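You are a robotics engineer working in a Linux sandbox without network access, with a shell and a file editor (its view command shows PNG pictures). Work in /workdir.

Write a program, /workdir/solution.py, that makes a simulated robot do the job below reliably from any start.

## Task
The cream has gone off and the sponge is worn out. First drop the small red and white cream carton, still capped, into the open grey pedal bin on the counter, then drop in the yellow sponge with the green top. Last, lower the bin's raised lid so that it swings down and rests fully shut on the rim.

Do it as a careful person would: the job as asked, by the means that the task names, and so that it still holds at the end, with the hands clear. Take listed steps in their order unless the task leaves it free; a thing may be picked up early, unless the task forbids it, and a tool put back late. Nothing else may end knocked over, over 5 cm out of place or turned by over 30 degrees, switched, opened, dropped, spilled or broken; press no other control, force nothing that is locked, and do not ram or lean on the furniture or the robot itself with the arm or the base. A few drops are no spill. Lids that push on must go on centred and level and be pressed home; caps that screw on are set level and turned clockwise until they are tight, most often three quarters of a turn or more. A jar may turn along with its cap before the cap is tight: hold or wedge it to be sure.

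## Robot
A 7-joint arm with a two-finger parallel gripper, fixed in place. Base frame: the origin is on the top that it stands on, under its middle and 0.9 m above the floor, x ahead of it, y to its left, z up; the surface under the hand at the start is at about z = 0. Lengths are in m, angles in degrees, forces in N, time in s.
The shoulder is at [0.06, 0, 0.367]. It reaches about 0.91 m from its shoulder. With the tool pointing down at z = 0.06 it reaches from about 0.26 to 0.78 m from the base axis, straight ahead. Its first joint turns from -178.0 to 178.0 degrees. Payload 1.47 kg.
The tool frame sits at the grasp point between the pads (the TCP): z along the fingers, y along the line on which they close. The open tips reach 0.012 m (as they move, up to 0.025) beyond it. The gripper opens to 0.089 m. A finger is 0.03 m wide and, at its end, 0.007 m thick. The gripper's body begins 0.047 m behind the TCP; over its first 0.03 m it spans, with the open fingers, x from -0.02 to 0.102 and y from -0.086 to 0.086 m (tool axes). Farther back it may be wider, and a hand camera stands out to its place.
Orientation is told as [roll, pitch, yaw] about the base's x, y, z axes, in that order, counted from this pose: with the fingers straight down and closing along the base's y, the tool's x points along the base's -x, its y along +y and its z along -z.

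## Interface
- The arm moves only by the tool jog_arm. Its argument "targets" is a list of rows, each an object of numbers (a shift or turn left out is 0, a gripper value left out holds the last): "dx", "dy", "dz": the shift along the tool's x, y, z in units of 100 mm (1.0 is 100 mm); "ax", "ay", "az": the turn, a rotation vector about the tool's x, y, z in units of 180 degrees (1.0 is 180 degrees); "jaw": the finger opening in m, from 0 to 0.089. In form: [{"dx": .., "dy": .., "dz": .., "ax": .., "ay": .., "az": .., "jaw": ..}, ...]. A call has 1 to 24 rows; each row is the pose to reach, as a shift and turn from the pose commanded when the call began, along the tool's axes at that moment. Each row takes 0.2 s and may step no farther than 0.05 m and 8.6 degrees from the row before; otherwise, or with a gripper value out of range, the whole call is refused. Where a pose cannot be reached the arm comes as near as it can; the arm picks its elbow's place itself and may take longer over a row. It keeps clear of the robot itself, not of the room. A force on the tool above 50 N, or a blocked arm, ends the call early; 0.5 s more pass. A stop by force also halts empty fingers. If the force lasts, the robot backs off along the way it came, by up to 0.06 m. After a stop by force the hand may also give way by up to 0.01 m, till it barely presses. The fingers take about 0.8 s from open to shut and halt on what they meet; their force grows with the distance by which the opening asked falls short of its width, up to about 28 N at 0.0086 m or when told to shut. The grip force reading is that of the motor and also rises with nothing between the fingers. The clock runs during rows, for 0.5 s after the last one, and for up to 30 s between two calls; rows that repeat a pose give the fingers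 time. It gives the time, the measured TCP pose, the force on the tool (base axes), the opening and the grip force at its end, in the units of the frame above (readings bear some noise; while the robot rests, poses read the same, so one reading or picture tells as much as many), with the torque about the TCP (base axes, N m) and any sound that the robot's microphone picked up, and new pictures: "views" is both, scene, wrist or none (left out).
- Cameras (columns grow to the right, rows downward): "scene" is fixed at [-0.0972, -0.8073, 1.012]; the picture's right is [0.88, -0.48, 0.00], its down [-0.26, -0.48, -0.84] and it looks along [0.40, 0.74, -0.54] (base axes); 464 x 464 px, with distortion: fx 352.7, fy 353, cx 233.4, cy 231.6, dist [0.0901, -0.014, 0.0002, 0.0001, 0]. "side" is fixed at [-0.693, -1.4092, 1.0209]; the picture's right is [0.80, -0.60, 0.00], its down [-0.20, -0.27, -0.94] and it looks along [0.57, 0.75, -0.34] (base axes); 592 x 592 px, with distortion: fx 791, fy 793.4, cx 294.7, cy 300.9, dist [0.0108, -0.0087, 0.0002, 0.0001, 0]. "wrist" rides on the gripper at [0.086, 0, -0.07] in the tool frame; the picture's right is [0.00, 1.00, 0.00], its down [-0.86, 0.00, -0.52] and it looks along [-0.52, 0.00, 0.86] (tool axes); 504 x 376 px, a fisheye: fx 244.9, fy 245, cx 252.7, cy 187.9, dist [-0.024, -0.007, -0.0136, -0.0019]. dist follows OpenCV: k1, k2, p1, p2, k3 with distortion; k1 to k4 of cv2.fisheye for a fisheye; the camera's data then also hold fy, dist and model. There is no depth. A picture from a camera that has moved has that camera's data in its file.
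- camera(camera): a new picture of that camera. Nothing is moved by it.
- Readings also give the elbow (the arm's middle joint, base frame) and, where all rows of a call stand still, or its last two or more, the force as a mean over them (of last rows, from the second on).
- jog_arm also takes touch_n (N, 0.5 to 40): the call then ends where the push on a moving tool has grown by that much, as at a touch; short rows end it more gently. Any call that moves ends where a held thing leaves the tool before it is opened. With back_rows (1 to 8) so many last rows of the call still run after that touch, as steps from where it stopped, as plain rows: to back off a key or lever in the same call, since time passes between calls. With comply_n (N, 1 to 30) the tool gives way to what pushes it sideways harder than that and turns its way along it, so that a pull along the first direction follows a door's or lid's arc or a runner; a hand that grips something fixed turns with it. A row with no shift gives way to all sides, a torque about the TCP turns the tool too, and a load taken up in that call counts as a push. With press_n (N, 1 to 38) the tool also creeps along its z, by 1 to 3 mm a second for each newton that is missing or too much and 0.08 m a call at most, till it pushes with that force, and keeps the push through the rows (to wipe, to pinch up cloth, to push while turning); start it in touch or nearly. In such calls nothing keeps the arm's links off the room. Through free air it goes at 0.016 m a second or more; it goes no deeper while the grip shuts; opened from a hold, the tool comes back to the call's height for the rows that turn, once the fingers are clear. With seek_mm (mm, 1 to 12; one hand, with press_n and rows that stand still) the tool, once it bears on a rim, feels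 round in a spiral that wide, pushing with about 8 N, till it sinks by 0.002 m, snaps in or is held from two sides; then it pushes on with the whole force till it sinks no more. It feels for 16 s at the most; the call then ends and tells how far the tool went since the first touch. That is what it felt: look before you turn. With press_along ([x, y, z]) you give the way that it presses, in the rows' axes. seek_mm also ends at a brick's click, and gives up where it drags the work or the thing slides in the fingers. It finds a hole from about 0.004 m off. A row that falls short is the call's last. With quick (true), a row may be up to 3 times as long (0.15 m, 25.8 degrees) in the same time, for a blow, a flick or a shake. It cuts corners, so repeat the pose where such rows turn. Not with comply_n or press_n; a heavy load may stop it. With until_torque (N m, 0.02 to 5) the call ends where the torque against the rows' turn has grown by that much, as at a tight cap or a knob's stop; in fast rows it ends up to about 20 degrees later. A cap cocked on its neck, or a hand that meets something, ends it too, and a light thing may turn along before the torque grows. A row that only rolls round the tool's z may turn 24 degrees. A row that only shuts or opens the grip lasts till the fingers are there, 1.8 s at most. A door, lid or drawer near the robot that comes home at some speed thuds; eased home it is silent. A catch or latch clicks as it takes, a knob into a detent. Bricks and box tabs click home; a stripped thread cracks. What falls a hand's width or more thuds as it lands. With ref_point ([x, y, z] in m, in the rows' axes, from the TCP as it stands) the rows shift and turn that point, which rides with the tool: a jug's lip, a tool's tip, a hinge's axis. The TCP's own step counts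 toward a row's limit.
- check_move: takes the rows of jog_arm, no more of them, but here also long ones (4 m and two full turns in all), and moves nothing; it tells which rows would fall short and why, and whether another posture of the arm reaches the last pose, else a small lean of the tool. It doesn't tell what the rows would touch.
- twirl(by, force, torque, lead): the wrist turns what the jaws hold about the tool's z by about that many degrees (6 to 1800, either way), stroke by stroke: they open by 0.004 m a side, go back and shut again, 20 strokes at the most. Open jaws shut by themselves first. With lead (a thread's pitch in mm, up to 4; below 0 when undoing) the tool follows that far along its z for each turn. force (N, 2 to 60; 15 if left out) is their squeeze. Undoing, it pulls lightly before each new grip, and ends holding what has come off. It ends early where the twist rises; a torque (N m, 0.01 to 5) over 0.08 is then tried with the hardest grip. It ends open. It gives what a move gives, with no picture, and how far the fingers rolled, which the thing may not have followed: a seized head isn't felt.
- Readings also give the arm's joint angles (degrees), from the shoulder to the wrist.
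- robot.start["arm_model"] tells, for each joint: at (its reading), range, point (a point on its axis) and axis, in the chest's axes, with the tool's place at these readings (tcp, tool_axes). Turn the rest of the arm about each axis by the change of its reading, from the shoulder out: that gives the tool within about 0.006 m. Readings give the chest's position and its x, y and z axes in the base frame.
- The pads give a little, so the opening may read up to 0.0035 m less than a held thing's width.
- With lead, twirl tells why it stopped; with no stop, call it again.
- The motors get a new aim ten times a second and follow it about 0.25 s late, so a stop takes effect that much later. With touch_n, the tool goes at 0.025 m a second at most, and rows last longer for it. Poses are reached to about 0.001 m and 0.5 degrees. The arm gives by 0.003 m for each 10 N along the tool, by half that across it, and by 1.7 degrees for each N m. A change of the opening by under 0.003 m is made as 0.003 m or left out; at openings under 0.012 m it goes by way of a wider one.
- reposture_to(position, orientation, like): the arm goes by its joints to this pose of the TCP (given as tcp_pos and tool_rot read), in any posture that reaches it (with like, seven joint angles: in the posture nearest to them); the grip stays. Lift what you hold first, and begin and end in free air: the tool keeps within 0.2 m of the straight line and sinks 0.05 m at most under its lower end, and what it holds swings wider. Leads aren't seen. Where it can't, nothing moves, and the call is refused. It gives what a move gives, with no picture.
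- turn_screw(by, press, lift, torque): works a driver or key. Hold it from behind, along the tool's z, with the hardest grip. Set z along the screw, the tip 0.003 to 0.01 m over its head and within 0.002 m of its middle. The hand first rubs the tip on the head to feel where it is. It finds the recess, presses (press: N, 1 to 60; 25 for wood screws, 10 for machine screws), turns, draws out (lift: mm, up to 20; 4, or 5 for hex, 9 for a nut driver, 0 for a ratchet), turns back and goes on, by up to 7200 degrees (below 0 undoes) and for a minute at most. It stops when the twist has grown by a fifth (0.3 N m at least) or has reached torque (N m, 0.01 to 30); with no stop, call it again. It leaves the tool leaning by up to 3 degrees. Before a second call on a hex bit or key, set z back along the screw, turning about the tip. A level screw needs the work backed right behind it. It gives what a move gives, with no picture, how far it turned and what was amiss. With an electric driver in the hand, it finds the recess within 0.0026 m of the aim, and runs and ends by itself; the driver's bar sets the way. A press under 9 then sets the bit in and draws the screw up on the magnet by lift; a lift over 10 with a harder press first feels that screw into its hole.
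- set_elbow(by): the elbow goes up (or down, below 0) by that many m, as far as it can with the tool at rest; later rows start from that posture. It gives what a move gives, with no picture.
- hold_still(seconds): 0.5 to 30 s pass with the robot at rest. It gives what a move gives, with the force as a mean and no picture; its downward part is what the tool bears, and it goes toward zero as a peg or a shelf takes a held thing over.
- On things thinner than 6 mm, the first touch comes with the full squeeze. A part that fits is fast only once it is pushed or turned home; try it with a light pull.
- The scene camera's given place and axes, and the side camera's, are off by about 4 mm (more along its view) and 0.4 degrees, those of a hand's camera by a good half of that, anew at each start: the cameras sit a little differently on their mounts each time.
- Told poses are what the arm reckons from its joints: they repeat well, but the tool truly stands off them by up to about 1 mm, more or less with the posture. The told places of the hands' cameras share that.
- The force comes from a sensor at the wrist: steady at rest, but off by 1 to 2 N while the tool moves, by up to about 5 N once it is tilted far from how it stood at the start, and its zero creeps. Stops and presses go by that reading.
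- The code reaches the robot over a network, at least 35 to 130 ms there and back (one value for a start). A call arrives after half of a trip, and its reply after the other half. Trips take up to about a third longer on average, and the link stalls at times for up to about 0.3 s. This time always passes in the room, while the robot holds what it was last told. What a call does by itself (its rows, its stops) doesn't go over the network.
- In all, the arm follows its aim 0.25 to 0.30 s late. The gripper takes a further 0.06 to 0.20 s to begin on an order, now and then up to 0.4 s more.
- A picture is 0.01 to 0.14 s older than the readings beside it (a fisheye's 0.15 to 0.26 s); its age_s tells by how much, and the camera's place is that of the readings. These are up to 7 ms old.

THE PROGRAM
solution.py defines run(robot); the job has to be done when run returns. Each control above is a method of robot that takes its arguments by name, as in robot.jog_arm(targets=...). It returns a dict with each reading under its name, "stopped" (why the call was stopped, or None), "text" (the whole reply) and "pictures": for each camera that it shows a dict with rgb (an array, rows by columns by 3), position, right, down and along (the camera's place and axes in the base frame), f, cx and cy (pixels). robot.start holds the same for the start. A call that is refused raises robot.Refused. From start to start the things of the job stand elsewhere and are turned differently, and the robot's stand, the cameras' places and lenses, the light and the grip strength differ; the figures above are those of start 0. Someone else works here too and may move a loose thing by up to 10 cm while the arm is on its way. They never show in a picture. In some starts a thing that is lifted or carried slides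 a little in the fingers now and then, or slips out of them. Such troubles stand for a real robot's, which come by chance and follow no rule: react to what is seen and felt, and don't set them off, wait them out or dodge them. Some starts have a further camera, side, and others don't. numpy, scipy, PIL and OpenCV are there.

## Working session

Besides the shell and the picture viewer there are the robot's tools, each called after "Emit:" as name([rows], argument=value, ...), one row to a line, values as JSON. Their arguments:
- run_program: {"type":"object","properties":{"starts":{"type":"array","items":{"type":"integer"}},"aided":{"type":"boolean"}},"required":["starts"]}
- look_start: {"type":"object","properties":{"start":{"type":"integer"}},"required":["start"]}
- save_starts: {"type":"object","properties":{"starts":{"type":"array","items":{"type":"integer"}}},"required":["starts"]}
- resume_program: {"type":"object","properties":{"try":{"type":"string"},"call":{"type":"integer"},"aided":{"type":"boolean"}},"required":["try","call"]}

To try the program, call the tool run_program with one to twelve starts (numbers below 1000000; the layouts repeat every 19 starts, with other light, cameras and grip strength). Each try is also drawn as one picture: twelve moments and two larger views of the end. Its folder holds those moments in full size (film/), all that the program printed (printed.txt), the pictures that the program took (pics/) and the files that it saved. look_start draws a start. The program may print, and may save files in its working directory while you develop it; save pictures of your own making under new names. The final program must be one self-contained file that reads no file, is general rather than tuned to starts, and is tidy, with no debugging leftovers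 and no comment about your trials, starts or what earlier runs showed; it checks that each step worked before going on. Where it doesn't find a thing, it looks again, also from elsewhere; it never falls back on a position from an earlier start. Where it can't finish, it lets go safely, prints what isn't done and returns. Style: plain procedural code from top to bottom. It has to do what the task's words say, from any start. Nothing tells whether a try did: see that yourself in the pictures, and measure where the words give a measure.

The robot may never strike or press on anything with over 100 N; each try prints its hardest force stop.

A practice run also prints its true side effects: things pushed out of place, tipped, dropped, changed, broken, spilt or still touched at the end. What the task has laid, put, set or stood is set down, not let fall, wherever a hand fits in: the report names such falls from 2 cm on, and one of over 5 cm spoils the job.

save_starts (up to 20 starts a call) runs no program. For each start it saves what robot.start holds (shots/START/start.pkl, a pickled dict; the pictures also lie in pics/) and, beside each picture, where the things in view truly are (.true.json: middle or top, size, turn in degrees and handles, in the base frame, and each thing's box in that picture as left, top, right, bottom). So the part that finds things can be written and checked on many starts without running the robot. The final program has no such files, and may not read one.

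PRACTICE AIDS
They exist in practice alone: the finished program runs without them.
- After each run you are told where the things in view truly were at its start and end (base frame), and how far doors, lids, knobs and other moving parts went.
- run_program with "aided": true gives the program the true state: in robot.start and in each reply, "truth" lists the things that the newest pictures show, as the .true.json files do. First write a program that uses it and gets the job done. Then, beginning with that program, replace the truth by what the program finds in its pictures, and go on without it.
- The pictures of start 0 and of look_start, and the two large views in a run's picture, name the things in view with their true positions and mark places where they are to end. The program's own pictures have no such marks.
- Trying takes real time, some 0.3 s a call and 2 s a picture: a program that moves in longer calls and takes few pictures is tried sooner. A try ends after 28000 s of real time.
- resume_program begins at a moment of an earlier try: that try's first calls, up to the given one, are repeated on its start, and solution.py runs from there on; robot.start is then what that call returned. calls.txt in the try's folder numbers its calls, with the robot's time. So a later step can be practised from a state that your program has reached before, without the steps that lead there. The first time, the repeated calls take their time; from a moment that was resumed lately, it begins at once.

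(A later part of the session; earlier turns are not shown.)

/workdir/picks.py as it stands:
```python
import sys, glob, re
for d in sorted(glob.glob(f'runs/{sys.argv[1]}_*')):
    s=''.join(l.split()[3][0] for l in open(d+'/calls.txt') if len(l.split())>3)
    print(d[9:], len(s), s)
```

```bash
cd /workdir && sed -n 900,1358p solution.py
```

```text
    return (lid_distance(middles[:, link < 8], [*WORLD["bin"][:3], angle]) - radii[link < 8]).min(1) - 0.006


def tab_poses(p, angles):
    """Tool poses that pinch the lid's tab by its side edges with the lid at these angles.

    p is the way round that the tool faces, and its lean about the hinge with the lid shut and with it open.
    The tab widens toward the lid, so it is held, and turns, where it first passes the edge of the pads.
    """
    poses = []
    for angle in angles:
        hinge, axes = lid_frame([*WORLD["bin"][:3], angle])
        lean = p[:, 1] + (p[:, 2] - p[:, 1]) * angle / LID_OPEN
        rot = turn(-lean[:, None] * axes[:, 1]) @ tool_axes(np.tile(-UP, (len(p), 1)), np.sign(p[:, :1]) * axes[:, 1])
        if not poses:
            inward = -axes[:, 0] @ rot
            pivot = 0.003 * UP + inward / (np.abs(inward) / [0.015, 1, 0.008]).max(1, keepdims=True)
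        poses.append((hinge + axes @ [TAB_END - 0.017, 0, 0.002] - np.einsum("nij,nj->ni", rot, pivot), rot))
    return poses


def tab_goals(angles):
    """Postures from which the hand can pinch the tab and take the lid through these angles."""
    def pose_of(p):
        pos, rot = tab_poses(p, angles[:1])[0]
        return pos - 0.06 * rot[:, :, 2], rot

    def judge(q, p):
        spare, cost = clearance(q, OPEN), 0
        for angle, pose in zip(angles, tab_poses(p, angles)):
            room, more, q = along_line(q, [pose], OPEN, None, ["lid"])
            spare = np.minimum.reduce([spare, room + 0.008, hand_to_lid(q, OPEN, angle)])
            cost = cost + more / len(angles)
        away = along_line(q, [(pose[0] - 0.06 * pose[1][:, :, 2], pose[1])], OPEN, None, ["lid"])[0]
        return np.minimum(spare, away), cost + 1.2 * (p[:, 1] + LID_OPEN - p[:, 2])

    return search([-1, -1.6, -1.6], [1, 0.3, 1.2], pose_of, judge, 1500)


def push_poses(p, swings):
    """Tool poses as the shut fingers' tips, set behind the lid's edge, swing it down by these angles.

    p is the place round the lid's edge, the fingers' lean out of the lid's plane and within it, their roll,
    how far the tips reach in from the edge and stand off behind it, and how far the tool turns along.
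    """
    hinge, axes = lid_frame(WORLD["bin"])
    outward = level(p[:, 0]) @ axes.T
    inward = -level(p[:, 0] + p[:, 2]) @ axes.T
    fingers = np.cos(p[:, 1:2]) * inward + np.sin(p[:, 1:2]) * axes[:, 2]
    rot = tool_axes(fingers, axes[:, 2]) @ yawed(p[:, 3])
    edge = np.where(np.abs(p[:, 0]) < 0.15, TAB_END - BIN_RADIUS, BIN_RADIUS)
    tip = BIN_RADIUS * axes[:, 0] + (edge - p[:, 4])[:, None] * outward + p[:, 5:6] * axes[:, 2]
    poses = []
    for by in swings:
        now = turn((by * p[:, 6])[:, None] * axes[:, 1]) @ rot
        poses.append((hinge + tip @ turn(by * axes[:, 1]).T - TIP_REACH * now[:, :, 2], now))
    return poses


def push_goals():
    """Postures from which the shut fingers can slip behind the lid's edge and swing the lid over."""
    swings = np.radians([0, 15, 30, 42])

    def pose_of(p):
        pos, rot = push_poses(p, [0])[0]
        return pos - 0.07 * rot[:, :, 2], rot

    def judge(q, p):
        spare, cost, raised = clearance(q, 0), 0, WORLD["bin"][3]
        for by, (pos, rot) in zip(swings, push_poses(p, swings)):
            poses = [(pos - short * rot[:, :, 2], rot) for short in ([0] if by else [0.035, 0.012, 0])]
            room, more, q = along_line(q, poses, 0, None, ["lid"] if by else [])
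            spare, cost = np.minimum(spare, room), cost + more / len(swings)
            for angle in np.linspace(0, raised - by + 0.2, 10) if by else []:
                spare = np.minimum(spare, hand_to_lid(q, 0, angle))
        wedge = np.maximum(p[:, 1], 0) ** 2 * 3
        return spare, cost + wedge + 0.5 * np.abs(p[:, 0]) + 15 * p[:, 5] - 30 * p[:, 4]

    return search([-1.7, -1.2, -1.0, -3.2, 0.015, 0.025, 0], [1.7, 0.9, 1.0, 3.2, 0.035, 0.07, 1], pose_of, judge, 2500)


# ---------------------------------------------------------------- moving and looking

def note(reply):
    """Keep the readings of a reply."""
    rot = Rotation.from_euler("xyz", reply["tool_rot"], degrees=True).as_matrix() @ TOOL_DOWN
    NOW.update(q=np.radians(reply["joint angles"]), pos=np.array(reply["tcp_pos"]), rot=rot, gap=reply["finger_gap"],
               stopped=reply["stopped"], thud="thud" in reply["text"])


def look(robot, *cameras):
    pictures = [robot.camera(camera=name)["pictures"][name] for name in cameras]
    return [make_view(picture, NOW["q"], NOW["gap"], NOW["load"]) for picture in pictures]


def glide(robot, poses, step=0.02, **options):
    """Take the tool along straight lines through the poses; False if it was stopped on the way."""
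    points, (last_pos, last_rot) = [], (NOW["pos"], NOW["rot"])
    for pos, rot in poses:
        twist = Rotation.from_matrix(rot @ last_rot.T).as_rotvec()
        rows = int(max(np.linalg.norm(pos - last_pos) / step, np.linalg.norm(twist) / (5 * step))) + 1
        shares = np.arange(1, rows + 1) / rows
        points += [(last_pos + share * (pos - last_pos), turn(share * twist) @ last_rot) for share in shares]
        last_pos, last_rot = pos, rot
    for first in range(0, len(points), 24):
        targets = []
        for pos, rot in points[first:first + 24]:
            twist = Rotation.from_matrix(NOW["rot"].T @ rot).as_rotvec()
            row = np.r_[10 * (pos - NOW["pos"]) @ NOW["rot"], twist / np.pi]
            targets.append(dict(zip(("dx", "dy", "dz", "ax", "ay", "az"), row.tolist())))
        try:
            note(robot.jog_arm(targets=targets, **options))
        except robot.Refused:
            return False
        if NOW["stopped"]:
            return False
    return np.linalg.norm(NOW["pos"] - last_pos) < 0.012


def set_jaw(robot, jaw):
    NOW["jaw"] = float(jaw)
    note(robot.jog_arm(targets=[{"jaw": NOW["jaw"]}] * 3))


def let_go(robot):
    set_jaw(robot, OPEN)
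    NOW["load"] = None


def slipped(robot):
    """Whether the load has left the fingers; a light hold that has gone slack is tightened first."""
    if NOW["load"] is None:
        return False
    if NOW["gap"] < NOW["jaw"] + EMPTY / 2 and NOW["jaw"] > 0:
        set_jaw(robot, 0)
    return NOW["gap"] < EMPTY or "left the tool" in (NOW["stopped"] or "")


def joint_move(robot, q, splits=2):
    """Go straight by the joints to a posture, in parts that keep the tool near straight lines.

    A part that the arm refuses is halved, up to splits times over.
    """
    start = NOW["q"]
    for parts in range(1, 9):
        fine = start + np.linspace(0, 1, 2 * parts + 1)[:, None] * (q - start)
        path = link_frames(fine)[1][:, 7]
        ends = np.stack([path[:-1:2], path[2::2]])
        if (np.abs(q - start)[:6].max() / parts < 1.3 and np.linalg.norm(path[1::2] - ends.mean(0), axis=1).max() < 0.09
                and (ends[..., 2].min(0) - path[1::2, 2]).max() < 0.02):
            break
    for posture in fine[2::2]:
        pos, rot = tool_pose(posture)
        angles = Rotation.from_matrix(rot @ TOOL_DOWN).as_euler("xyz", degrees=True).tolist()
        try:
            note(robot.reposture_to(position=pos.tolist(), orientation=angles, like=np.degrees(posture).tolist()))
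        except robot.Refused:
            halves = (NOW["q"] + posture) / 2, posture
            if not splits or not all(joint_move(robot, half, splits - 1) for half in halves):
                return False
        if NOW["stopped"] or effort(NOW["q"], posture) > 0.2 or slipped(robot):
            return False
    return True


def travel(robot, goals, costs, params):
    """Go by a safe way to one of the goals and give its parameters, or None."""
    for _ in range(4 if len(goals) else 0):
        way, index = find_way(goals, costs, NOW["gap"], NOW["load"])
        if way is None:
            break
        if all(joint_move(robot, q) for q in way[1:]):
            return params[index][None]
        if NOW["stopped"] or slipped(robot):
            break
        costs = costs + (np.arange(len(goals)) == index)
    return None
# ---------------------------------------------------------------- finding things

def look_from(robot, target, distances, heights, dislike):
    travel(robot, *view_goals(np.array(target), distances, heights, dislike))
    return look(robot, "wrist")


def look_at_bin(robot, others=()):
    """Fit the bin and its lid anew from close by, trying other sides if need be; False if it doesn't show."""
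    pose, tried = WORLD["bin"], []
    middle = np.array([*pose[:2], 0.37])

    def dislike(eye):
        way = unit(eye - middle)
        again = sum(np.maximum(0.25 - np.linalg.norm(eye - place, axis=1), 0) for place in tried)
        return (1.5 * np.maximum(way @ level(pose[2]), 0) + 3 * np.maximum(way[:, 2] - 0.8, 0) + 10 * again
                + 4 * np.abs(np.linalg.norm(eye - middle, axis=1) - 0.42))

    for attempt in range(4):
        views = look_from(robot, middle, (0.33, 0.6), (30, 75), dislike)
        tried.append(views[0]["position"])
        views += look(robot, *NOW["fixed cameras"]) if attempt else others
        near = None if attempt else pose if "bin views" in WORLD and pose[3] > 0 else pose[:2]
        found, share = fit_bin(views, near)
        if share > BIN_SEEN:
            WORLD.update({"bin": found, "lid": "seen", "bin views": views})
            return True
    return False


def bin_has_moved(robot):
    """Whether new pictures show the bin or its lid elsewhere than they were last seen."""
    views, before = look(robot, "wrist", "scene"), WORLD["bin"]
    found, share = fit_bin(views, before)
    tabs = [hinge + TAB_END * axes[:, 0] for hinge, axes in (lid_frame(before), lid_frame(found))]
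    apart = np.linalg.norm(found[:2] - before[:2]) > 0.018 or np.linalg.norm(tabs[1] - tabs[0]) > 0.05
    if apart and share > max(BIN_SEEN, bin_share(views, before) + 0.15):
        WORLD["bin"] = found
        return True
    return False


def locate(views, name, least, near=None, lies=None):
    """Note where the thing is if the pictures show it, with its axes as like the former ones as its shape allows."""
    results = fit_thing(views, name, near, lies or LIES[name])
    if not results or results[0][0] < 0.15 or results[0][1] < least:
        return False
    middle, axes = results[0][2:]
    if name in WORLD:
        step = np.pi / 2 if name == "carton" and abs(axes[2, 2]) > 0.5 else np.pi
        options = yawed(np.arange(0, 6, step)) @ axes
        axes = options[(options * WORLD[name][1]).sum((1, 2)).argmax()]
    WORLD[name] = (middle, axes)
    return True


def survey(robot):
    """Find the bin and the counter's corner, and the two things as far as they are in view."""
    views = [make_view(picture, NOW["q"], NOW["gap"]) for picture in robot.start["pictures"].values()]
    pose, share = fit_bin(views)
    for bearing in np.radians([0, -50, 50, -100, 100]):
        if share > BIN_SEEN:
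            break
        perch, target = 0.25 * level(bearing) + 0.8 * UP, 0.55 * level(bearing) + 0.25 * UP
        views = look(robot, *NOW["fixed cameras"])
        views += look_from(robot, target, (0.55, 0.7), (50, 75), lambda eye: 10 * np.linalg.norm(eye - perch, axis=1))
        pose, share = fit_bin(views)
    if share <= BIN_SEEN:
        return False
    WORLD.update({"bin": pose, "lid": "unsure"})
    if pose[3] > 0 and clearance(NOW["q"], OPEN)[0] < 0:
        WORLD["lid"] = "seen"
    note_counter(views)
    if not look_at_bin(robot, views):
        return False
    note_counter(WORLD["bin views"])
    return True


def note_counter(views):
    WORLD["room"] = fit_room(views, WORLD["bin"])[0]
    for name in SIZE:
        locate(views, name, 0.2, lies=[0])


def look_over(robot, place):
    """A picture of a spot on the counter from above, past the bin."""
    spot = place * [1, 1, 0]

    def dislike(eye):
        hidden = behind_body(spot + 0.02 * UP, eye, WORLD["bin"]) | behind_lid(spot, eye, WORLD["bin"])
        return 2.0 * hidden + 3 * np.linalg.norm((eye - spot)[:, :2], axis=1)

    return look_from(robot, spot, (0.42, 0.75), (45, 88), dislike)


def shows(robot, name):
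    """Whether new pictures from all cameras show the thing on the counter."""
    return locate(look(robot, "wrist", *NOW["fixed cameras"]), name, 0.55)


def find(robot, name, last):
    """Look for the thing, from here and then from over the counter, beginning where it was last."""
    if shows(robot, name):
        return True
    x, y, bearing = WORLD["room"]
    spots = np.array([[inward, along, 0] for inward in (0.15, 0.5) for along in (0.12, 0.45, 0.8)])
    spots = spots @ yawed(bearing).T + [x, y, 0]
    spots = spots[np.linalg.norm(spots, axis=1) > 0.2]
    spots = spots[np.linalg.norm((spots - last)[:, :2], axis=1).argsort()]
    return any(locate(look_over(robot, spot), name, 0.55) for spot in [last, *spots])


# ---------------------------------------------------------------- the job

def pick(robot, name):
    """One try at taking the thing up; True if it is lifted. A thing that isn't where it was is forgotten."""
    params, place = travel(robot, *grasp_goals(name)), WORLD[name][0]
    if not locate(look_over(robot, place) if params is None else look(robot, "wrist"), name, 0.35, place):
        WORLD["last"] = WORLD.pop(name)[0]
        return False
    if params is None:
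        return False
    pos, rot = (part[0] for part in grasp_pose(name, params))
    above, close = pos - hover(name) * rot[:, 2], pos - 0.07 * rot[:, 2]
    poses = [(close, rot), (pos, rot), (pos + LIFT * UP, rot)]
    spare = along_line(NOW["q"], poses, OPEN, None, [name, "counter"])[0]
    shift, twist = np.linalg.norm(above - NOW["pos"]), Rotation.from_matrix(rot @ NOW["rot"].T).magnitude()
    if shift > 0.04 or twist > 0.4 or (spare[0] < 0 and (shift > 0.006 or twist > 0.1)):
        return False
    if glide(robot, poses[:1]) and glide(robot, poses[1:2], touch_n=8):
        middle, axes = WORLD[name]
        set_jaw(robot, SPONGE_SQUEEZE * SIZE[name][np.abs(rot[:, 1] @ axes).argmax()] if name == "sponge" else 0)
        if NOW["gap"] > NOW["jaw"] + EMPTY / 2:
            del WORLD[name]
            NOW["load"] = load_balls(name, (middle - pos) @ rot, rot.T @ axes)
            glide(robot, poses[2:], step=0.015)
            WORLD["taken from"] = NOW["q"], pos[2]
            return True
        let_go(robot)
    glide(robot, [(above, rot)])
    return False


def drop(robot, name):
    """Carry the thing into the bin's mouth and let it fall.

    True if the fingers come back empty, and it was heard to land or at least doesn't show on the counter.
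    """
    for _ in range(4):
        if slipped(robot) or WORLD["bin"][3] == 0:
            break
        params = travel(robot, *drop_goals(NOW["load"], NOW["gap"]))
        if slipped(robot) or bin_has_moved(robot) or params is None:
            continue
        pos, rot = NOW["pos"], NOW["rot"]
        if glide(robot, [(pos - params[0, 5] * UP, rot)], touch_n=10) or slipped(robot):
            set_jaw(robot, OPEN)
            landed = NOW["thud"]
            glide(robot, [(pos, rot)], step=0.03)
            set_jaw(robot, 0)
            if slipped(robot) and (landed or not shows(robot, name)):
                NOW["load"] = None
                return True
        glide(robot, [(pos, rot)])
    return False


def set_down(robot):
    """Put the load back where it was taken from, or on what lies below if there is no way back."""
    posture, height = WORLD["taken from"]
    travel(robot, posture[None], np.zeros(1), np.zeros(1))
    pos, rot = NOW["pos"], NOW["rot"]
    if not slipped(robot):
        glide(robot, [(pos * [1, 1, 0] + height * UP, rot)], touch_n=8)
    let_go(robot)
    glide(robot, [(NOW["pos"] - 0.06 * rot[:, 2], rot)])


def throw_away(robot, name):
    """Get the thing into the bin, taking it up again whenever it has been moved or has slipped.

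    If it has slipped over the bin, it counts as in only once a search of the counter doesn't find it.
    """
    fell_in = False
    for _ in range(12):
        if WORLD["bin"][3] == 0:
            swing_lid(robot, LID_OPEN - 0.02, tab_goals(np.linspace(0, LID_OPEN, 6)))
            look_at_bin(robot)
            continue
        if name not in WORLD and not find(robot, name, WORLD.get("last", np.array([*WORLD["bin"][:2], 0]))):
            return fell_in
        if NOW["gap"] < OPEN - 0.005:
            set_jaw(robot, OPEN)
        if not pick(robot, name):
            continue
        if drop(robot, name):
            return True
        if slipped(robot):
            fell_in = np.linalg.norm(NOW["pos"][:2] - WORLD["bin"][:2]) < 0.2 and NOW["pos"][2] > BIN_HEIGHT
            let_go(robot)
        else:
            set_down(robot)
        WORLD["last"] = NOW["pos"]
    return False


def swing_lid(robot, end, goals):
    """One try at taking the lid by its tab and leading it to that angle."""
    set_jaw(robot, OPEN)
    params = travel(robot, *goals)
    if params is None:
        return
    views = look(robot, "wrist")
    rough = climb(lambda p: bin_match(views + WORLD["bin views"], p, 1.5)[0], WORLD["bin"], [.006, .006, .04, 0])[0]
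    pose = climb(lambda p: bin_match(views, p, 1.5, 40)[0] - ((p - rough)[:, :2] ** 2).sum(1) / 0.01 ** 2,
                 rough, [.003, .003, 0, 0])[0]
    if bin_share(views, pose) < 0.25:
        return
    WORLD["bin"] = pose
    poses = [(pos[0], rot[0]) for pos, rot in tab_poses(params, np.linspace(pose[3], end, 13))]
    pos, rot = poses[0]
    if np.linalg.norm(pos - 0.06 * rot[:, 2] - NOW["pos"]) > 0.025:
        return
    if glide(robot, [(pos - 0.04 * rot[:, 2], rot)]) and glide(robot, poses[:1], touch_n=3):
        set_jaw(robot, 0.05)
        if NOW["gap"] > 0.064 and not glide(robot, poses[1:], step=0.012) and NOW["gap"] < 0.064 and end > pose[3]:
            # The tab has slid out of the pinch and lies on the fingers, which can still lift it.
            reached = np.argmin([np.linalg.norm(place - NOW["pos"]) for place, _ in poses[:-1]])
            glide(robot, poses[reached + 1:], touch_n=6)
        set_jaw(robot, OPEN)
    glide(robot, [(NOW["pos"] - 0.06 * NOW["rot"][:, 2], NOW["rot"])])
    WORLD.update({"bin": np.array([*pose[:3], end]), "lid": "swung", "lid touched": True})


def push_lid(robot, goals):
    """One try at swinging the lid past its balance with the fingertips; the hand then goes back the way it came."""
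    set_jaw(robot, 0)
    params = travel(robot, *goals)
    if bin_has_moved(robot) or params is None:
        return
    start = NOW["pos"], NOW["rot"]
    poses = [(pos[0], rot[0]) for pos, rot in push_poses(params, np.radians(np.arange(0, 43, 7)))]
    if glide(robot, poses[:1], touch_n=3) and glide(robot, poses[1:], step=0.01):
        glide(robot, poses[::-2], step=0.03)
    glide(robot, [start], step=0.03)
    WORLD.update({"lid": "swung", "lid touched": True})


def shut_lid(robot):
    """Nudge the lid over, or lead it down by its tab where there is no room behind it, till it is seen to be shut."""
    handicap = 1.0
    for attempt in range(6):
        seen = look_at_bin(robot, look(robot, "scene"))
        if seen and WORLD["bin"][3] == 0:
            return True
        if seen and attempt < 5:
            pushes, pinches = push_goals(), tab_goals(np.linspace(WORLD["bin"][3], 0, 6))
            if pushes[1].min(initial=99) < pinches[1].min(initial=99) + handicap:
                push_lid(robot, pushes)
                handicap -= 2
            else:
                swing_lid(robot, 0.05, pinches)
                handicap += 2
    return False


def run(robot):
    load_arm(robot.start)
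    note(robot.start)
    WORLD.clear()
    NOW.update(load=None, jaw=OPEN)
    NOW["fixed cameras"] = [camera for camera in robot.start["pictures"] if camera != "wrist"]
    ARM["eye"] = (np.array(robot.start["pictures"]["wrist"]["position"]) - NOW["pos"]) @ NOW["rot"]
    left = ["drop the carton into the bin", "drop the sponge into the bin", "shut the lid"]
    if survey(robot) and throw_away(robot, "carton"):
        left.pop(0)
        if throw_away(robot, "sponge"):
            left.pop(0)
            if shut_lid(robot):
                left.pop(0)
    print("Not done: " + ", ".join(left) if left else "The carton and the sponge are in the bin and its lid is shut.")
```

```bash
cd /workdir && cat final.sh && ls src && for f in src/*.py; do echo "== $f"; head -c 120 $f | head -3 | cat -A | cut -c1-100; done
```

```text
cat src/[a-g]_*.py | grep -v -E '^\s*debug(_look)?\(' > solution.py; python3 -c "import solution"
a_head.py
b_kin.py
c_see.py
d_things.py
e_plan.py
f_move.py
g_job.py
z_debug.py
== src/a_head.py
"""Drop the cream carton, then the sponge, into the pedal bin and shut its lid.$
$
The bin, its lid, the counter's corner 
== src/b_kin.py
# ---------------------------------------------------------------- geometry of the arm$
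$
def turn(vector):$
== src/c_see.py
# ---------------------------------------------------------------- pictures$
$
def project(view, points):$
== src/d_things.py
# ---------------------------------------------------------------- the carton and the sponge$
$
def colour_maps(view):$
== src/e_plan.py
# ---------------------------------------------------------------- planning$
$
def tool_axes(z, y):$
== src/f_move.py
# ---------------------------------------------------------------- moving and looking$
$
def note(reply):$
== src/g_job.py
# ---------------------------------------------------------------- finding things$
$
def look_from(robot, target, distance
== src/z_debug.py
$
$
# ---- debug harness (development builds only)$
```

```bash
cd /workdir && printf '\n\n' >> src/f_move.py && sh final.sh && grep -n -B4 -A2 -e "------- finding things" solution.py && md5sum solution.py && cp solution.py sol_024.py
```

```text
1075-        costs = costs + (np.arange(len(goals)) == index)
1076-    return None
1077-
1078-
1079:# ---------------------------------------------------------------- finding things
1080-
1081-def look_from(robot, target, distances, heights, dislike):
ffb0f49226bc158ed6dc45cc8c5e1e53  solution.py
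```

Emit:
run_program(starts=[400,401,402,403,404,405,406,407,408,409,410,411])

```text
start 400: the program ran to its end; ended at 128 s after 53 calls; force stops 0; side effects: none; picture: runs/024_start400/film.png
truly, at the start (base frame, m): heavy cream carton middle [0.15, -0.182, 0.067], turned 168.0 degrees; pedal bin middle [0.266, -0.522, 0.173], turned 90.0 degrees; sponge middle [0.029, -0.59, 0.016]; pedal bin lid middle [0.118, -0.521, 0.474], turned to 94.0 degrees (shut 0.0, open 94.0); lid middle [0.6, -0.246, 0.357], turned -82.0 degrees; cinnamon jar middle [0.6, -0.246, 0.312], turned -82.0 degrees
truly, at the end (base frame, m): heavy cream carton middle [0.246, -0.535, 0.091], turned 115.0 degrees; pedal bin middle [0.266, -0.522, 0.173], turned 90.0 degrees; sponge middle [0.311, -0.503, 0.072]; pedal bin lid middle [0.267, -0.522, 0.363], turned to -0.0 degrees (shut 0.0, open 94.0)
truly, parts that move: pedal bin lid turns from 0 (shut) to 94 (open) degrees: 94 at the start, 0 to 94 on the way, -0 at the end; dial turns from 0 (shut) to 355 (open) degrees: 0 at the start, 0 to 0 on the way, 0 at the end; dish cupboard drawer slides from 0 (shut) to 465 (open) mm: -0 at the start, -0 to -0 on the way, -0 at the end; pedal turns from 0 (shut) to 6 (open) degrees: -0 at the start, -0 to -0 on the way, -0 at the end; slow cooker dial turns from 0 (shut) to 180 (open) degrees: 0 at the start, 0 to 0 on the way, 0 at the end; kitchen scale tare button slides from 0 (shut) to 2 (open) mm: -0 at the start, -0 to -0 on the way, -0 at the end
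The carton and the sponge are in the bin and its lid is shut.

start 401: the program ran to its end; ended at 134 s after 53 calls; force stops 0; side effects: none; picture: runs/024_start401/film.png
truly, at the start (base frame, m): heavy cream carton middle [0.248, 0.314, 0.067], turned -162.0 degrees; pedal bin middle [0.478, 0.219, 0.173], turned 89.0 degrees; sponge middle [0.362, -0.033, 0.016]; pedal bin lid middle [0.33, 0.222, 0.474], turned to 94.0 degrees (shut 0.0, open 94.0)
truly, at the end (base frame, m): heavy cream carton middle [0.469, 0.238, 0.091], turned 159.0 degrees; pedal bin middle [0.478, 0.219, 0.173], turned 89.0 degrees; sponge middle [0.53, 0.18, 0.04]; pedal bin lid middle [0.479, 0.219, 0.363], turned to -0.0 degrees (shut 0.0, open 94.0)
truly, parts that move: pedal bin lid turns from 0 (shut) to 94 (open) degrees: 94 at the start, -0 to 94 on the way, -0 at the end; dial turns from 0 (shut) to 355 (open) degrees: 0 at the start, 0 to 0 on the way, 0 at the end; dish cupboard drawer slides from 0 (shut) to 465 (open) mm: -0 at the start, -0 to -0 on the way, -0 at the end; pedal turns from 0 (shut) to 6 (open) degrees: -0 at the start, -0 to -0 on the way, -0 at the end
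The carton and the sponge are in the bin and its lid is shut.

start 402: the program ran to its end; ended at 119 s after 50 calls; force stops 0; side effects: none; picture: runs/024_start402/film.png
truly, at the start (base frame, m): heavy cream carton middle [0.147, -0.205, 0.067], turned 153.0 degrees; pedal bin middle [0.198, -0.588, 0.173], turned 12.0 degrees; sponge middle [0.023, -0.212, 0.016]; pedal bin lid middle [0.167, -0.443, 0.474], turned to 94.0 degrees (shut 0.0, open 94.0); lid middle [0.6, -0.246, 0.357], turned -82.0 degrees; cinnamon jar middle [0.6, -0.246, 0.312], turned -82.0 degrees; lid middle [0.612, -0.305, 0.357], turned -82.0 degrees
truly, at the end (base frame, m): heavy cream carton middle [0.171, -0.639, 0.089], turned 57.0 degrees; pedal bin middle [0.198, -0.588, 0.173], turned 12.0 degrees; sponge middle [0.196, -0.53, 0.057]; pedal bin lid middle [0.198, -0.589, 0.363], turned to -0.0 degrees (shut 0.0, open 94.0)
truly, parts that move: pedal bin lid turns from 0 (shut) to 94 (open) degrees: 94 at the start, -0 to 94 on the way, -0 at the end; dial turns from 0 (shut) to 355 (open) degrees: 0 at the start, 0 to 0 on the way, 0 at the end; slow cooker dial turns from 0 (shut) to 180 (open) degrees: 0 at the start, 0 to 0 on the way, 0 at the end; pedal turns from 0 (shut) to 6 (open) degrees: -0 at the start, -0 to -0 on the way, -0 at the end
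The carton and the sponge are in the bin and its lid is shut.

start 403: the program ran to its end; ended at 131 s after 57 calls; force stops 0; side effects: none; picture: runs/024_start403/film.png
truly, at the start (base frame, m): heavy cream carton middle [0.375, 0.133, 0.067], turned -12.0 degrees; pedal bin middle [0.661, 0.215, 0.173], turned 159.0 degrees; sponge middle [0.531, -0.009, 0.016]; pedal bin lid middle [0.608, 0.077, 0.474], turned to 94.0 degrees (shut 0.0, open 94.0); lid middle [0.375, 0.133, 0.131], turned -12.0 degrees
truly, at the end (base frame, m): pedal bin middle [0.661, 0.215, 0.173], turned 159.0 degrees; pedal bin lid middle [0.661, 0.216, 0.363], turned to -0.0 degrees (shut 0.0, open 94.0); dial middle [0.374, 0.626, 0.31], turned to 0.0 degrees (shut 0.0, open 355.0)
truly, parts that move: pedal bin lid turns from 0 (shut) to 94 (open) degrees: 94 at the start, -0 to 94 on the way, -0 at the end; dish cupboard drawer slides from 0 (shut) to 465 (open) mm: -0 at the start, -0 to -0 on the way, -0 at the end; pedal turns from 0 (shut) to 6 (open) degrees: -0 at the start, -0 to -0 on the way, -0 at the end; dial turns from 0 (shut) to 355 (open) degrees: 0 at the start, 0 to 0 on the way, 0 at the end
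The carton and the sponge are in the bin and its lid is shut.

start 404: the program ran to its end; ended at 128 s after 54 calls; force stops 0; side effects: none; picture: runs/024_start404/film.png
truly, at the start (base frame, m): heavy cream carton middle [0.032, 0.339, 0.067], turned -2.0 degrees; pedal bin middle [0.335, 0.668, 0.173], turned -134.0 degrees; sponge middle [0.303, 0.167, 0.016]; pedal bin lid middle [0.442, 0.565, 0.474], turned to 94.0 degrees (shut 0.0, open 94.0)
truly, at the end (base frame, m): heavy cream carton middle [0.389, 0.692, 0.09], turned -158.0 degrees; pedal bin middle [0.335, 0.668, 0.173], turned -134.0 degrees; sponge middle [0.281, 0.63, 0.065]; pedal bin lid middle [0.334, 0.668, 0.363], turned to -0.0 degrees (shut 0.0, open 94.0)
truly, parts that move: pedal bin lid turns from 0 (shut) to 94 (open) degrees: 94 at the start, -0 to 94 on the way, -0 at the end; dial turns from 0 (shut) to 355 (open) degrees: 0 at the start, 0 to 0 on the way, 0 at the end; slow cooker dial turns from 0 (shut) to 180 (open) degrees: 0 at the start, 0 to 0 on the way, 0 at the end; dish cupboard drawer slides from 0 (shut) to 465 (open) mm: -0 at the start, -0 to -0 on the way, -0 at the end
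The carton and the sponge are in the bin and its lid is shut.

start 405: the program ran to its end; ended at 135 s after 55 calls; force stops 0; side effects: none; picture: runs/024_start405/film.png
truly, at the start (base frame, m): heavy cream carton middle [0.247, -0.213, 0.067], turned -148.0 degrees; pedal bin middle [0.25, -0.5, 0.173], turned 90.0 degrees; sponge middle [0.067, -0.586, 0.016]; pedal bin lid middle [0.102, -0.5, 0.474], turned to 94.0 degrees (shut 0.0, open 94.0); lid middle [0.6, -0.196, 0.357], turned -82.0 degrees; cinnamon jar middle [0.6, -0.196, 0.312], turned -82.0 degrees; lid middle [0.612, -0.255, 0.357], turned -82.0 degrees
truly, at the end (base frame, m): heavy cream carton middle [0.21, -0.536, 0.086], turned 128.0 degrees; pedal bin middle [0.25, -0.5, 0.173], turned 90.0 degrees; sponge middle [0.239, -0.437, 0.04]; pedal bin lid middle [0.251, -0.5, 0.363], turned to -0.0 degrees (shut 0.0, open 94.0)
truly, parts that move: pedal bin lid turns from 0 (shut) to 94 (open) degrees: 94 at the start, -0 to 94 on the way, -0 at the end; dial turns from 0 (shut) to 355 (open) degrees: 0 at the start, 0 to 0 on the way, 0 at the end; pedal turns from 0 (shut) to 6 (open) degrees: -0 at the start, -0 to -0 on the way, -0 at the end; slow cooker dial turns from 0 (shut) to 180 (open) degrees: 0 at the start, 0 to 0 on the way, 0 at the end
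The carton and the sponge are in the bin and its lid is shut.

start 406: the program ran to its end; ended at 121 s after 54 calls; force stops 0; side effects: none; picture: runs/024_start406/film.png
truly, at the start (base frame, m): heavy cream carton middle [0.067, 0.255, 0.067], turned -122.0 degrees; pedal bin middle [0.26, 0.559, 0.173], turned 44.0 degrees; sponge middle [0.308, 0.184, 0.016]; pedal bin lid middle [0.157, 0.665, 0.474], turned to 94.0 degrees (shut 0.0, open 94.0)
truly, at the end (base frame, m): heavy cream carton middle [0.219, 0.6, 0.09], turned 135.0 degrees; pedal bin middle [0.26, 0.559, 0.173], turned 44.0 degrees; sponge middle [0.315, 0.523, 0.057]; pedal bin lid middle [0.261, 0.558, 0.363], turned to -0.0 degrees (shut 0.0, open 94.0)
truly, parts that move: pedal bin lid turns from 0 (shut) to 94 (open) degrees: 94 at the start, -0 to 94 on the way, -0 at the end; pedal turns from 0 (shut) to 6 (open) degrees: -0 at the start, -0 to -0 on the way, -0 at the end; dish cupboard drawer slides from 0 (shut) to 465 (open) mm: -0 at the start, -0 to -0 on the way, -0 at the end; slow cooker dial turns from 0 (shut) to 180 (open) degrees: 0 at the start, 0 to 0 on the way, 0 at the end; dial turns from 0 (shut) to 355 (open) degrees: 0 at the start, 0 to 0 on the way, 0 at the end
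The carton and the sponge are in the bin and its lid is shut.

start 407: the program ran to its end; ended at 125 s after 50 calls; force stops 0; side effects: none; picture: runs/024_start407/film.png
truly, at the start (base frame, m): heavy cream carton middle [0.431, 0.062, 0.067], turned 83.0 degrees; pedal bin middle [0.542, -0.191, 0.173], turned -50.0 degrees; sponge middle [0.317, -0.252, 0.016]; pedal bin lid middle [0.655, -0.096, 0.474], turned to 94.0 degrees (shut 0.0, open 94.0); lid middle [0.563, 0.285, 0.357], turned -37.0 degrees; lid middle [0.613, 0.252, 0.357], turned -37.0 degrees; cinnamon jar middle [0.563, 0.285, 0.312], turned -37.0 degrees
truly, at the end (base frame, m): heavy cream carton middle [0.492, -0.215, 0.088], turned 115.0 degrees; pedal bin middle [0.542, -0.191, 0.173], turned -50.0 degrees; sponge middle [0.586, -0.178, 0.057]; pedal bin lid middle [0.541, -0.192, 0.363], turned to -0.0 degrees (shut 0.0, open 94.0); lid middle [0.613, 0.252, 0.357], turned -37.0 degrees; lid middle [0.563, 0.285, 0.357], turned -37.0 degrees
truly, parts that move: pedal bin lid turns from 0 (shut) to 94 (open) degrees: 94 at the start, -0 to 94 on the way, -0 at the end; dial turns from 0 (shut) to 355 (open) degrees: 0 at the start, 0 to 0 on the way, 0 at the end; pedal turns from 0 (shut) to 6 (open) degrees: -0 at the start, -0 to -0 on the way, -0 at the end; dish cupboard drawer slides from 0 (shut) to 465 (open) mm: -0 at the start, -0 to -0 on the way, -0 at the end; kitchen scale tare button slides from 0 (shut) to 2 (open) mm: -0 at the start, -0 to -0 on the way, -0 at the end
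The carton and the sponge are in the bin and its lid is shut.

start 408: the program ran to its end; ended at 185 s after 74 calls; force stops 0; side effects: none; picture: runs/024_start408/film.png
truly, at the start (base frame, m): heavy cream carton middle [0.223, 0.252, 0.067], turned -158.0 degrees; pedal bin middle [0.382, -0.013, 0.173], turned 43.0 degrees; sponge middle [0.216, -0.128, 0.016]; pedal bin lid middle [0.382, -0.013, 0.363], turned to -0.0 degrees (shut 0.0, open 94.0)
truly, at the end (base frame, m): heavy cream carton middle [0.369, -0.028, 0.091], turned -43.0 degrees; pedal bin middle [0.381, -0.013, 0.173], turned 43.0 degrees; sponge middle [0.406, 0.036, 0.068]; pedal bin lid middle [0.382, -0.014, 0.363], turned to -0.0 degrees (shut 0.0, open 94.0)
truly, parts that move: pedal bin lid turns from 0 (shut) to 94 (open) degrees: -0 at the start, -0 to 94 on the way, -0 at the end; pedal turns from 0 (shut) to 6 (open) degrees: -0 at the start, -0 to -0 on the way, -0 at the end; dial turns from 0 (shut) to 355 (open) degrees: 0 at the start, 0 to 0 on the way, 0 at the end
The carton and the sponge are in the bin and its lid is shut.

start 409: the program ran to its end; ended at 126 s after 48 calls; force stops 0; side effects: none; picture: runs/024_start409/film.png
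truly, at the start (base frame, m): heavy cream carton middle [0.351, -0.301, 0.067], turned -3.0 degrees; pedal bin middle [0.218, -0.61, 0.173], turned -100.0 degrees; sponge middle [0.002, -0.522, 0.016]; pedal bin lid middle [0.364, -0.635, 0.474], turned to 94.0 degrees (shut 0.0, open 94.0); lid middle [0.6, -0.246, 0.357], turned -82.0 degrees; cinnamon jar middle [0.6, -0.246, 0.312], turned -82.0 degrees; lid middle [0.612, -0.305, 0.357], turned -82.0 degrees
truly, at the end (base frame, m): heavy cream carton middle [0.213, -0.669, 0.09], turned -92.0 degrees; pedal bin middle [0.218, -0.61, 0.173], turned -100.0 degrees; sponge middle [0.281, -0.582, 0.069]; pedal bin lid middle [0.217, -0.61, 0.363], turned to -0.0 degrees (shut 0.0, open 94.0)
truly, parts that move: pedal bin lid turns from 0 (shut) to 94 (open) degrees: 94 at the start, -0 to 94 on the way, -0 at the end; dial turns from 0 (shut) to 355 (open) degrees: 0 at the start, 0 to 0 on the way, 0 at the end; pedal turns from 0 (shut) to 6 (open) degrees: -0 at the start, -0 to -0 on the way, -0 at the end; dish cupboard drawer slides from 0 (shut) to 465 (open) mm: -0 at the start, -0 to -0 on the way, -0 at the end
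The carton and the sponge are in the bin and its lid is shut.

start 410: the program ran to its end; ended at 123 s after 53 calls; force stops 0; side effects: none; picture: runs/024_start410/film.png
truly, at the start (base frame, m): heavy cream carton middle [0.088, 0.506, 0.067], turned 137.0 degrees; pedal bin middle [0.398, 0.622, 0.173], turned -135.0 degrees; sponge middle [0.429, 0.374, 0.016]; pedal bin lid middle [0.502, 0.516, 0.474], turned to 94.0 degrees (shut 0.0, open 94.0)
truly, at the end (base frame, m): heavy cream carton middle [0.39, 0.607, 0.091], turned 90.0 degrees; pedal bin middle [0.398, 0.622, 0.173], turned -135.0 degrees; sponge middle [0.366, 0.674, 0.072]; pedal bin lid middle [0.397, 0.622, 0.363], turned to -0.0 degrees (shut 0.0, open 94.0)
truly, parts that move: pedal bin lid turns from 0 (shut) to 94 (open) degrees: 94 at the start, -0 to 94 on the way, -0 at the end; pedal turns from 0 (shut) to 6 (open) degrees: -0 at the start, -0 to -0 on the way, -0 at the end; dish cupboard drawer slides from 0 (shut) to 465 (open) mm: -0 at the start, -0 to -0 on the way, -0 at the end; dial turns from 0 (shut) to 355 (open) degrees: 0 at the start, 0 to 0 on the way, 0 at the end
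The carton and the sponge are in the bin and its lid is shut.

start 411: the program ran to its end; ended at 128 s after 52 calls; force stops 0; side effects: none; picture: runs/024_start411/film.png
truly, at the start (base frame, m): heavy cream carton middle [0.345, -0.323, 0.067], turned 90.0 degrees; pedal bin middle [0.224, -0.717, 0.173], turned 61.0 degrees; sponge middle [0.031, -0.406, 0.016]; pedal bin lid middle [0.095, -0.645, 0.474], turned to 94.0 degrees (shut 0.0, open 94.0)
truly, at the end (base frame, m): heavy cream carton middle [0.21, -0.738, 0.091], turned 33.0 degrees; pedal bin middle [0.224, -0.717, 0.173], turned 61.0 degrees; sponge middle [0.28, -0.71, 0.069]; pedal bin lid middle [0.225, -0.718, 0.363], turned to -0.0 degrees (shut 0.0, open 94.0); lid middle [0.612, -0.405, 0.357], turned -82.0 degrees; lid middle [0.6, -0.346, 0.357], turned -82.0 degrees; dial middle [0.626, -0.474, 0.31], turned to 0.0 degrees (shut 0.0, open 355.0); nutmeg jar middle [0.612, -0.405, 0.312], turned -82.0 degrees
truly, parts that move: pedal bin lid turns from 0 (shut) to 94 (open) degrees: 94 at the start, -0 to 94 on the way, -0 at the end; dial turns from 0 (shut) to 355 (open) degrees: 0 at the start, 0 to 0 on the way, 0 at the end; pedal turns from 0 (shut) to 6 (open) degrees: -0 at the start, -0 to -0 on the way, -0 at the end; dish cupboard drawer slides from 0 (shut) to 465 (open) mm: -0 at the start, -0 to -0 on the way, -0 at the end
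The carton and the sponge are in the bin and its lid is shut.
```

```bash
cd /workdir && python3 picks.py 024; ls runs/024_start403/pics runs/024_start403; cat inb.py; cat runs/024_start403/calls.txt | cut -c1-160
```

```text
start400 53 rcrrcjjjjrrrccjjjjjrrrcjjjjrrrrccjjjjcrcjrrccjjjjcrrc
start401 53 rrcrrrrrcjjjjrrrrccjjjjjrrcjjjjrrccjjjjcrcjrccjjjjcrc
start402 50 rcrrcjjjjrrrccjjjjjrrrcjjjjrrrccjjjjcrcjrccjjjjcrc
start403 57 rcrcjjjjrrrccjjjjjrrrrcjjjjrrrrrccjjjjccccrcjrrccjjjjcrrc
start404 54 rcrrcjjjjrrrccjjjjjrrrrcjjjjrrrrrccjjjjcrcjrrccjjjjcrc
start405 55 rcrcrcjjjjrrrccjjjjjrrrrrcjjjjrrrrccjjjjcrcjrrccjjjjcrc
start406 54 rcrcjjjjrrrrccjjjjjrrcjjjjrrccjjjjcrcjrrrrccjjjjcrrrrc
start407 50 rcrrcjjjjrrrccjjjjjrrcjjjjrrrccjjjjcrcjrrccjjjjcrc
start408 74 rrrrrcjrrcjjjjjjjjrcrrrcjjjjrrrrccjjjjjrcrrcrcjjjjrrrccjjjjcrcjrrccjjjjcrc
start409 48 rcrrcjjjjrrccjjjjjrrcjjjjrrccjjjjcrcjrrccjjjjcrc
start410 53 rcrrcjjjjrrccjjjjjrrrrrcjjjjrrrrccjjjjcrcjrrccjjjjcrc
start411 52 rrcrrcjjjjrrccjjjjjrrrrcjjjjrrrccjjjjcrcjrrccjjjjcrc
runs/024_start403:
calls.txt
film
film.png
pics
printed.txt
solution.py

runs/024_start403/pics:
000_scene.json
000_scene.png
000_side.json
000_side.png
000_wrist.json
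000_wrist.png
003_wrist.json
003_wrist.png
006_wrist.json
006_wrist.png
016_wrist.json
016_wrist.png
017_scene.json
017_scene.png
031_wrist.json
031_wrist.png
044_wrist.json
044_wrist.png
045_scene.json
045_scene.png
052_wrist.json
052_wrist.png
053_scene.json
053_scene.png
054_side.json
054_side.png
055_scene.json
055_scene.png
057_wrist.json
057_wrist.png
062_wrist.json
062_wrist.png
063_scene.json
063_scene.png
069_scene.json
069_scene.png
072_wrist.json
072_wrist.png
import sys, cv2, numpy as np
ims=[]
for a in sys.argv[1:]:
    im=cv2.imread(a); im=(255*(im/255.)**0.5).astype(np.uint8); im=cv2.resize(im,(504,376))
    cv2.putText(im,a[5:].replace('/pics',''),(5,15),0,0.5,(0,255,0),1); ims.append(im)
ims+= [np.zeros_like(ims[0])]*(-len(ims)%3)
cv2.imwrite('pics/m.png',np.vstack([np.hstack(ims[i:i+3]) for i in range(0,len(ims),3)]))
1 10.7 s reposture_to
2 10.8 s camera
3 21.6 s reposture_to
4 21.6 s camera
5 23.3 s jog_arm
6 26.8 s jog_arm
7 28.6 s jog_arm
8 30.2 s jog_arm
9 34.0 s reposture_to
10 35.8 s reposture_to
11 37.3 s reposture_to
12 37.4 s camera
13 37.5 s camera
14 44.7 s jog_arm
15 46.3 s jog_arm
16 47.9 s jog_arm
17 49.9 s jog_arm
18 51.9 s jog_arm
19 56.5 s reposture_to
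20 57.7 s reposture_to
21 59.3 s reposture_to
22 62.1 s reposture_to
23 62.1 s camera
24 64.5 s jog_arm
25 67.9 s jog_arm
26 70.5 s jog_arm
27 72.7 s jog_arm
28 76.9 s reposture_to
29 78.5 s reposture_to
30 79.7 s reposture_to
31 81.3 s reposture_to
32 83.4 s reposture_to
33 83.5 s camera
34 83.6 s camera
35 89.2 s jog_arm
36 91.0 s jog_arm
37 92.5 s jog_arm
38 94.8 s jog_arm
39 94.8 s camera
40 94.9 s camera
41 95.0 s camera
42 98.1 s camera
43 101.0 s reposture_to
44 101.1 s camera
45 111.6 s jog_arm
46 113.5 s reposture_to
47 114.5 s reposture_to
48 114.6 s camera
49 114.7 s camera
50 119.2 s jog_arm
51 123.5 s jog_arm
52 125.6 s jog_arm
53 127.0 s jog_arm
54 127.1 s camera
55 129.4 s reposture_to
56 131.2 s reposture_to
57 131.3 s camera
```

View /workdir/runs/024_start403/film.png

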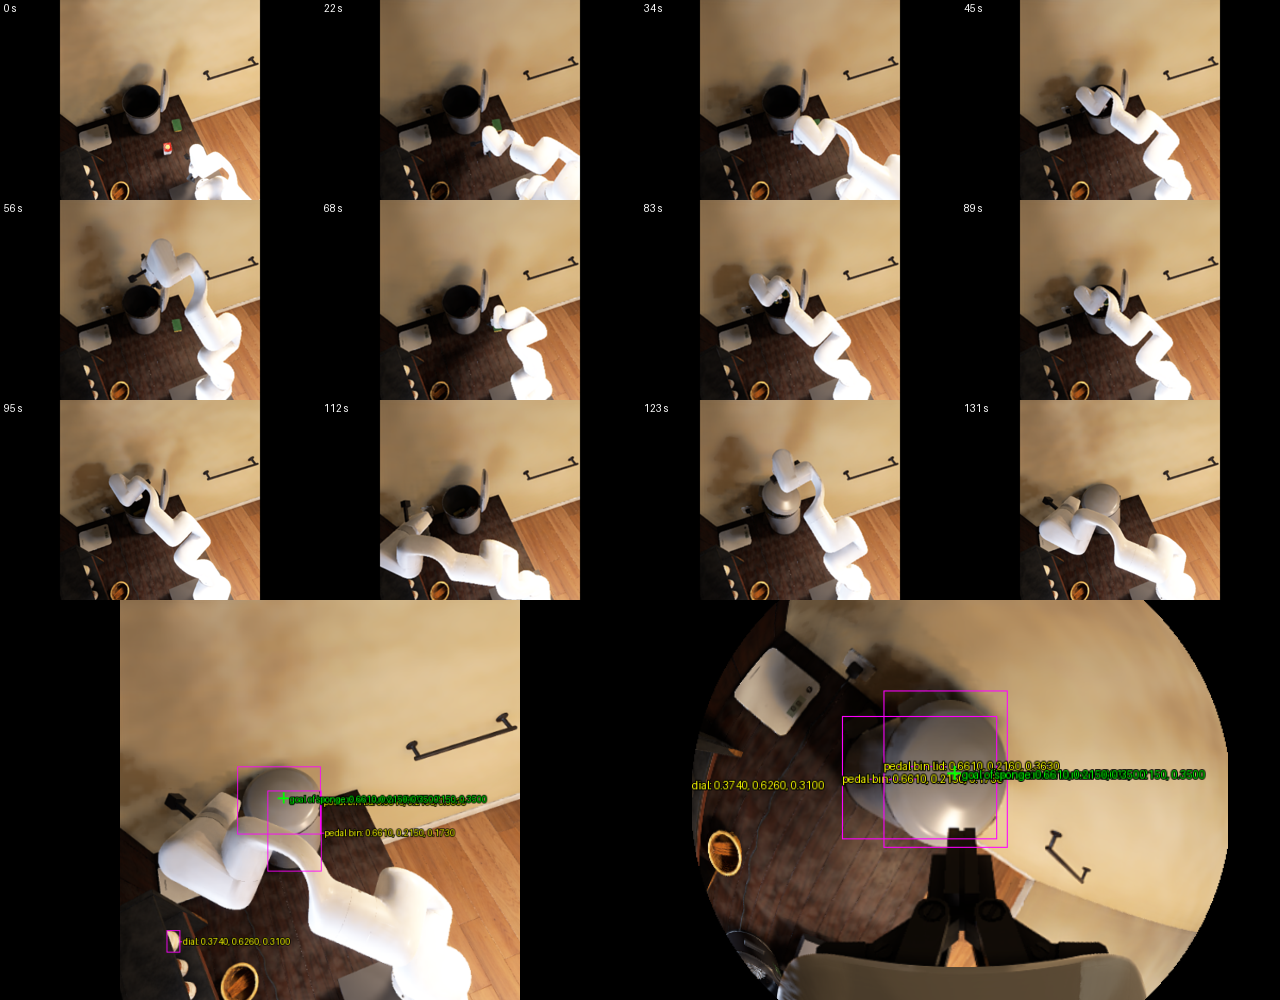

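```bash
cd /workdir && P=runs/024_start403/pics && python3 inb.py $P/016_wrist.png $P/044_wrist.png $P/052_wrist.png $P/057_wrist.png $P/062_wrist.png $P/055_scene.png
```

```text
(no output)
```

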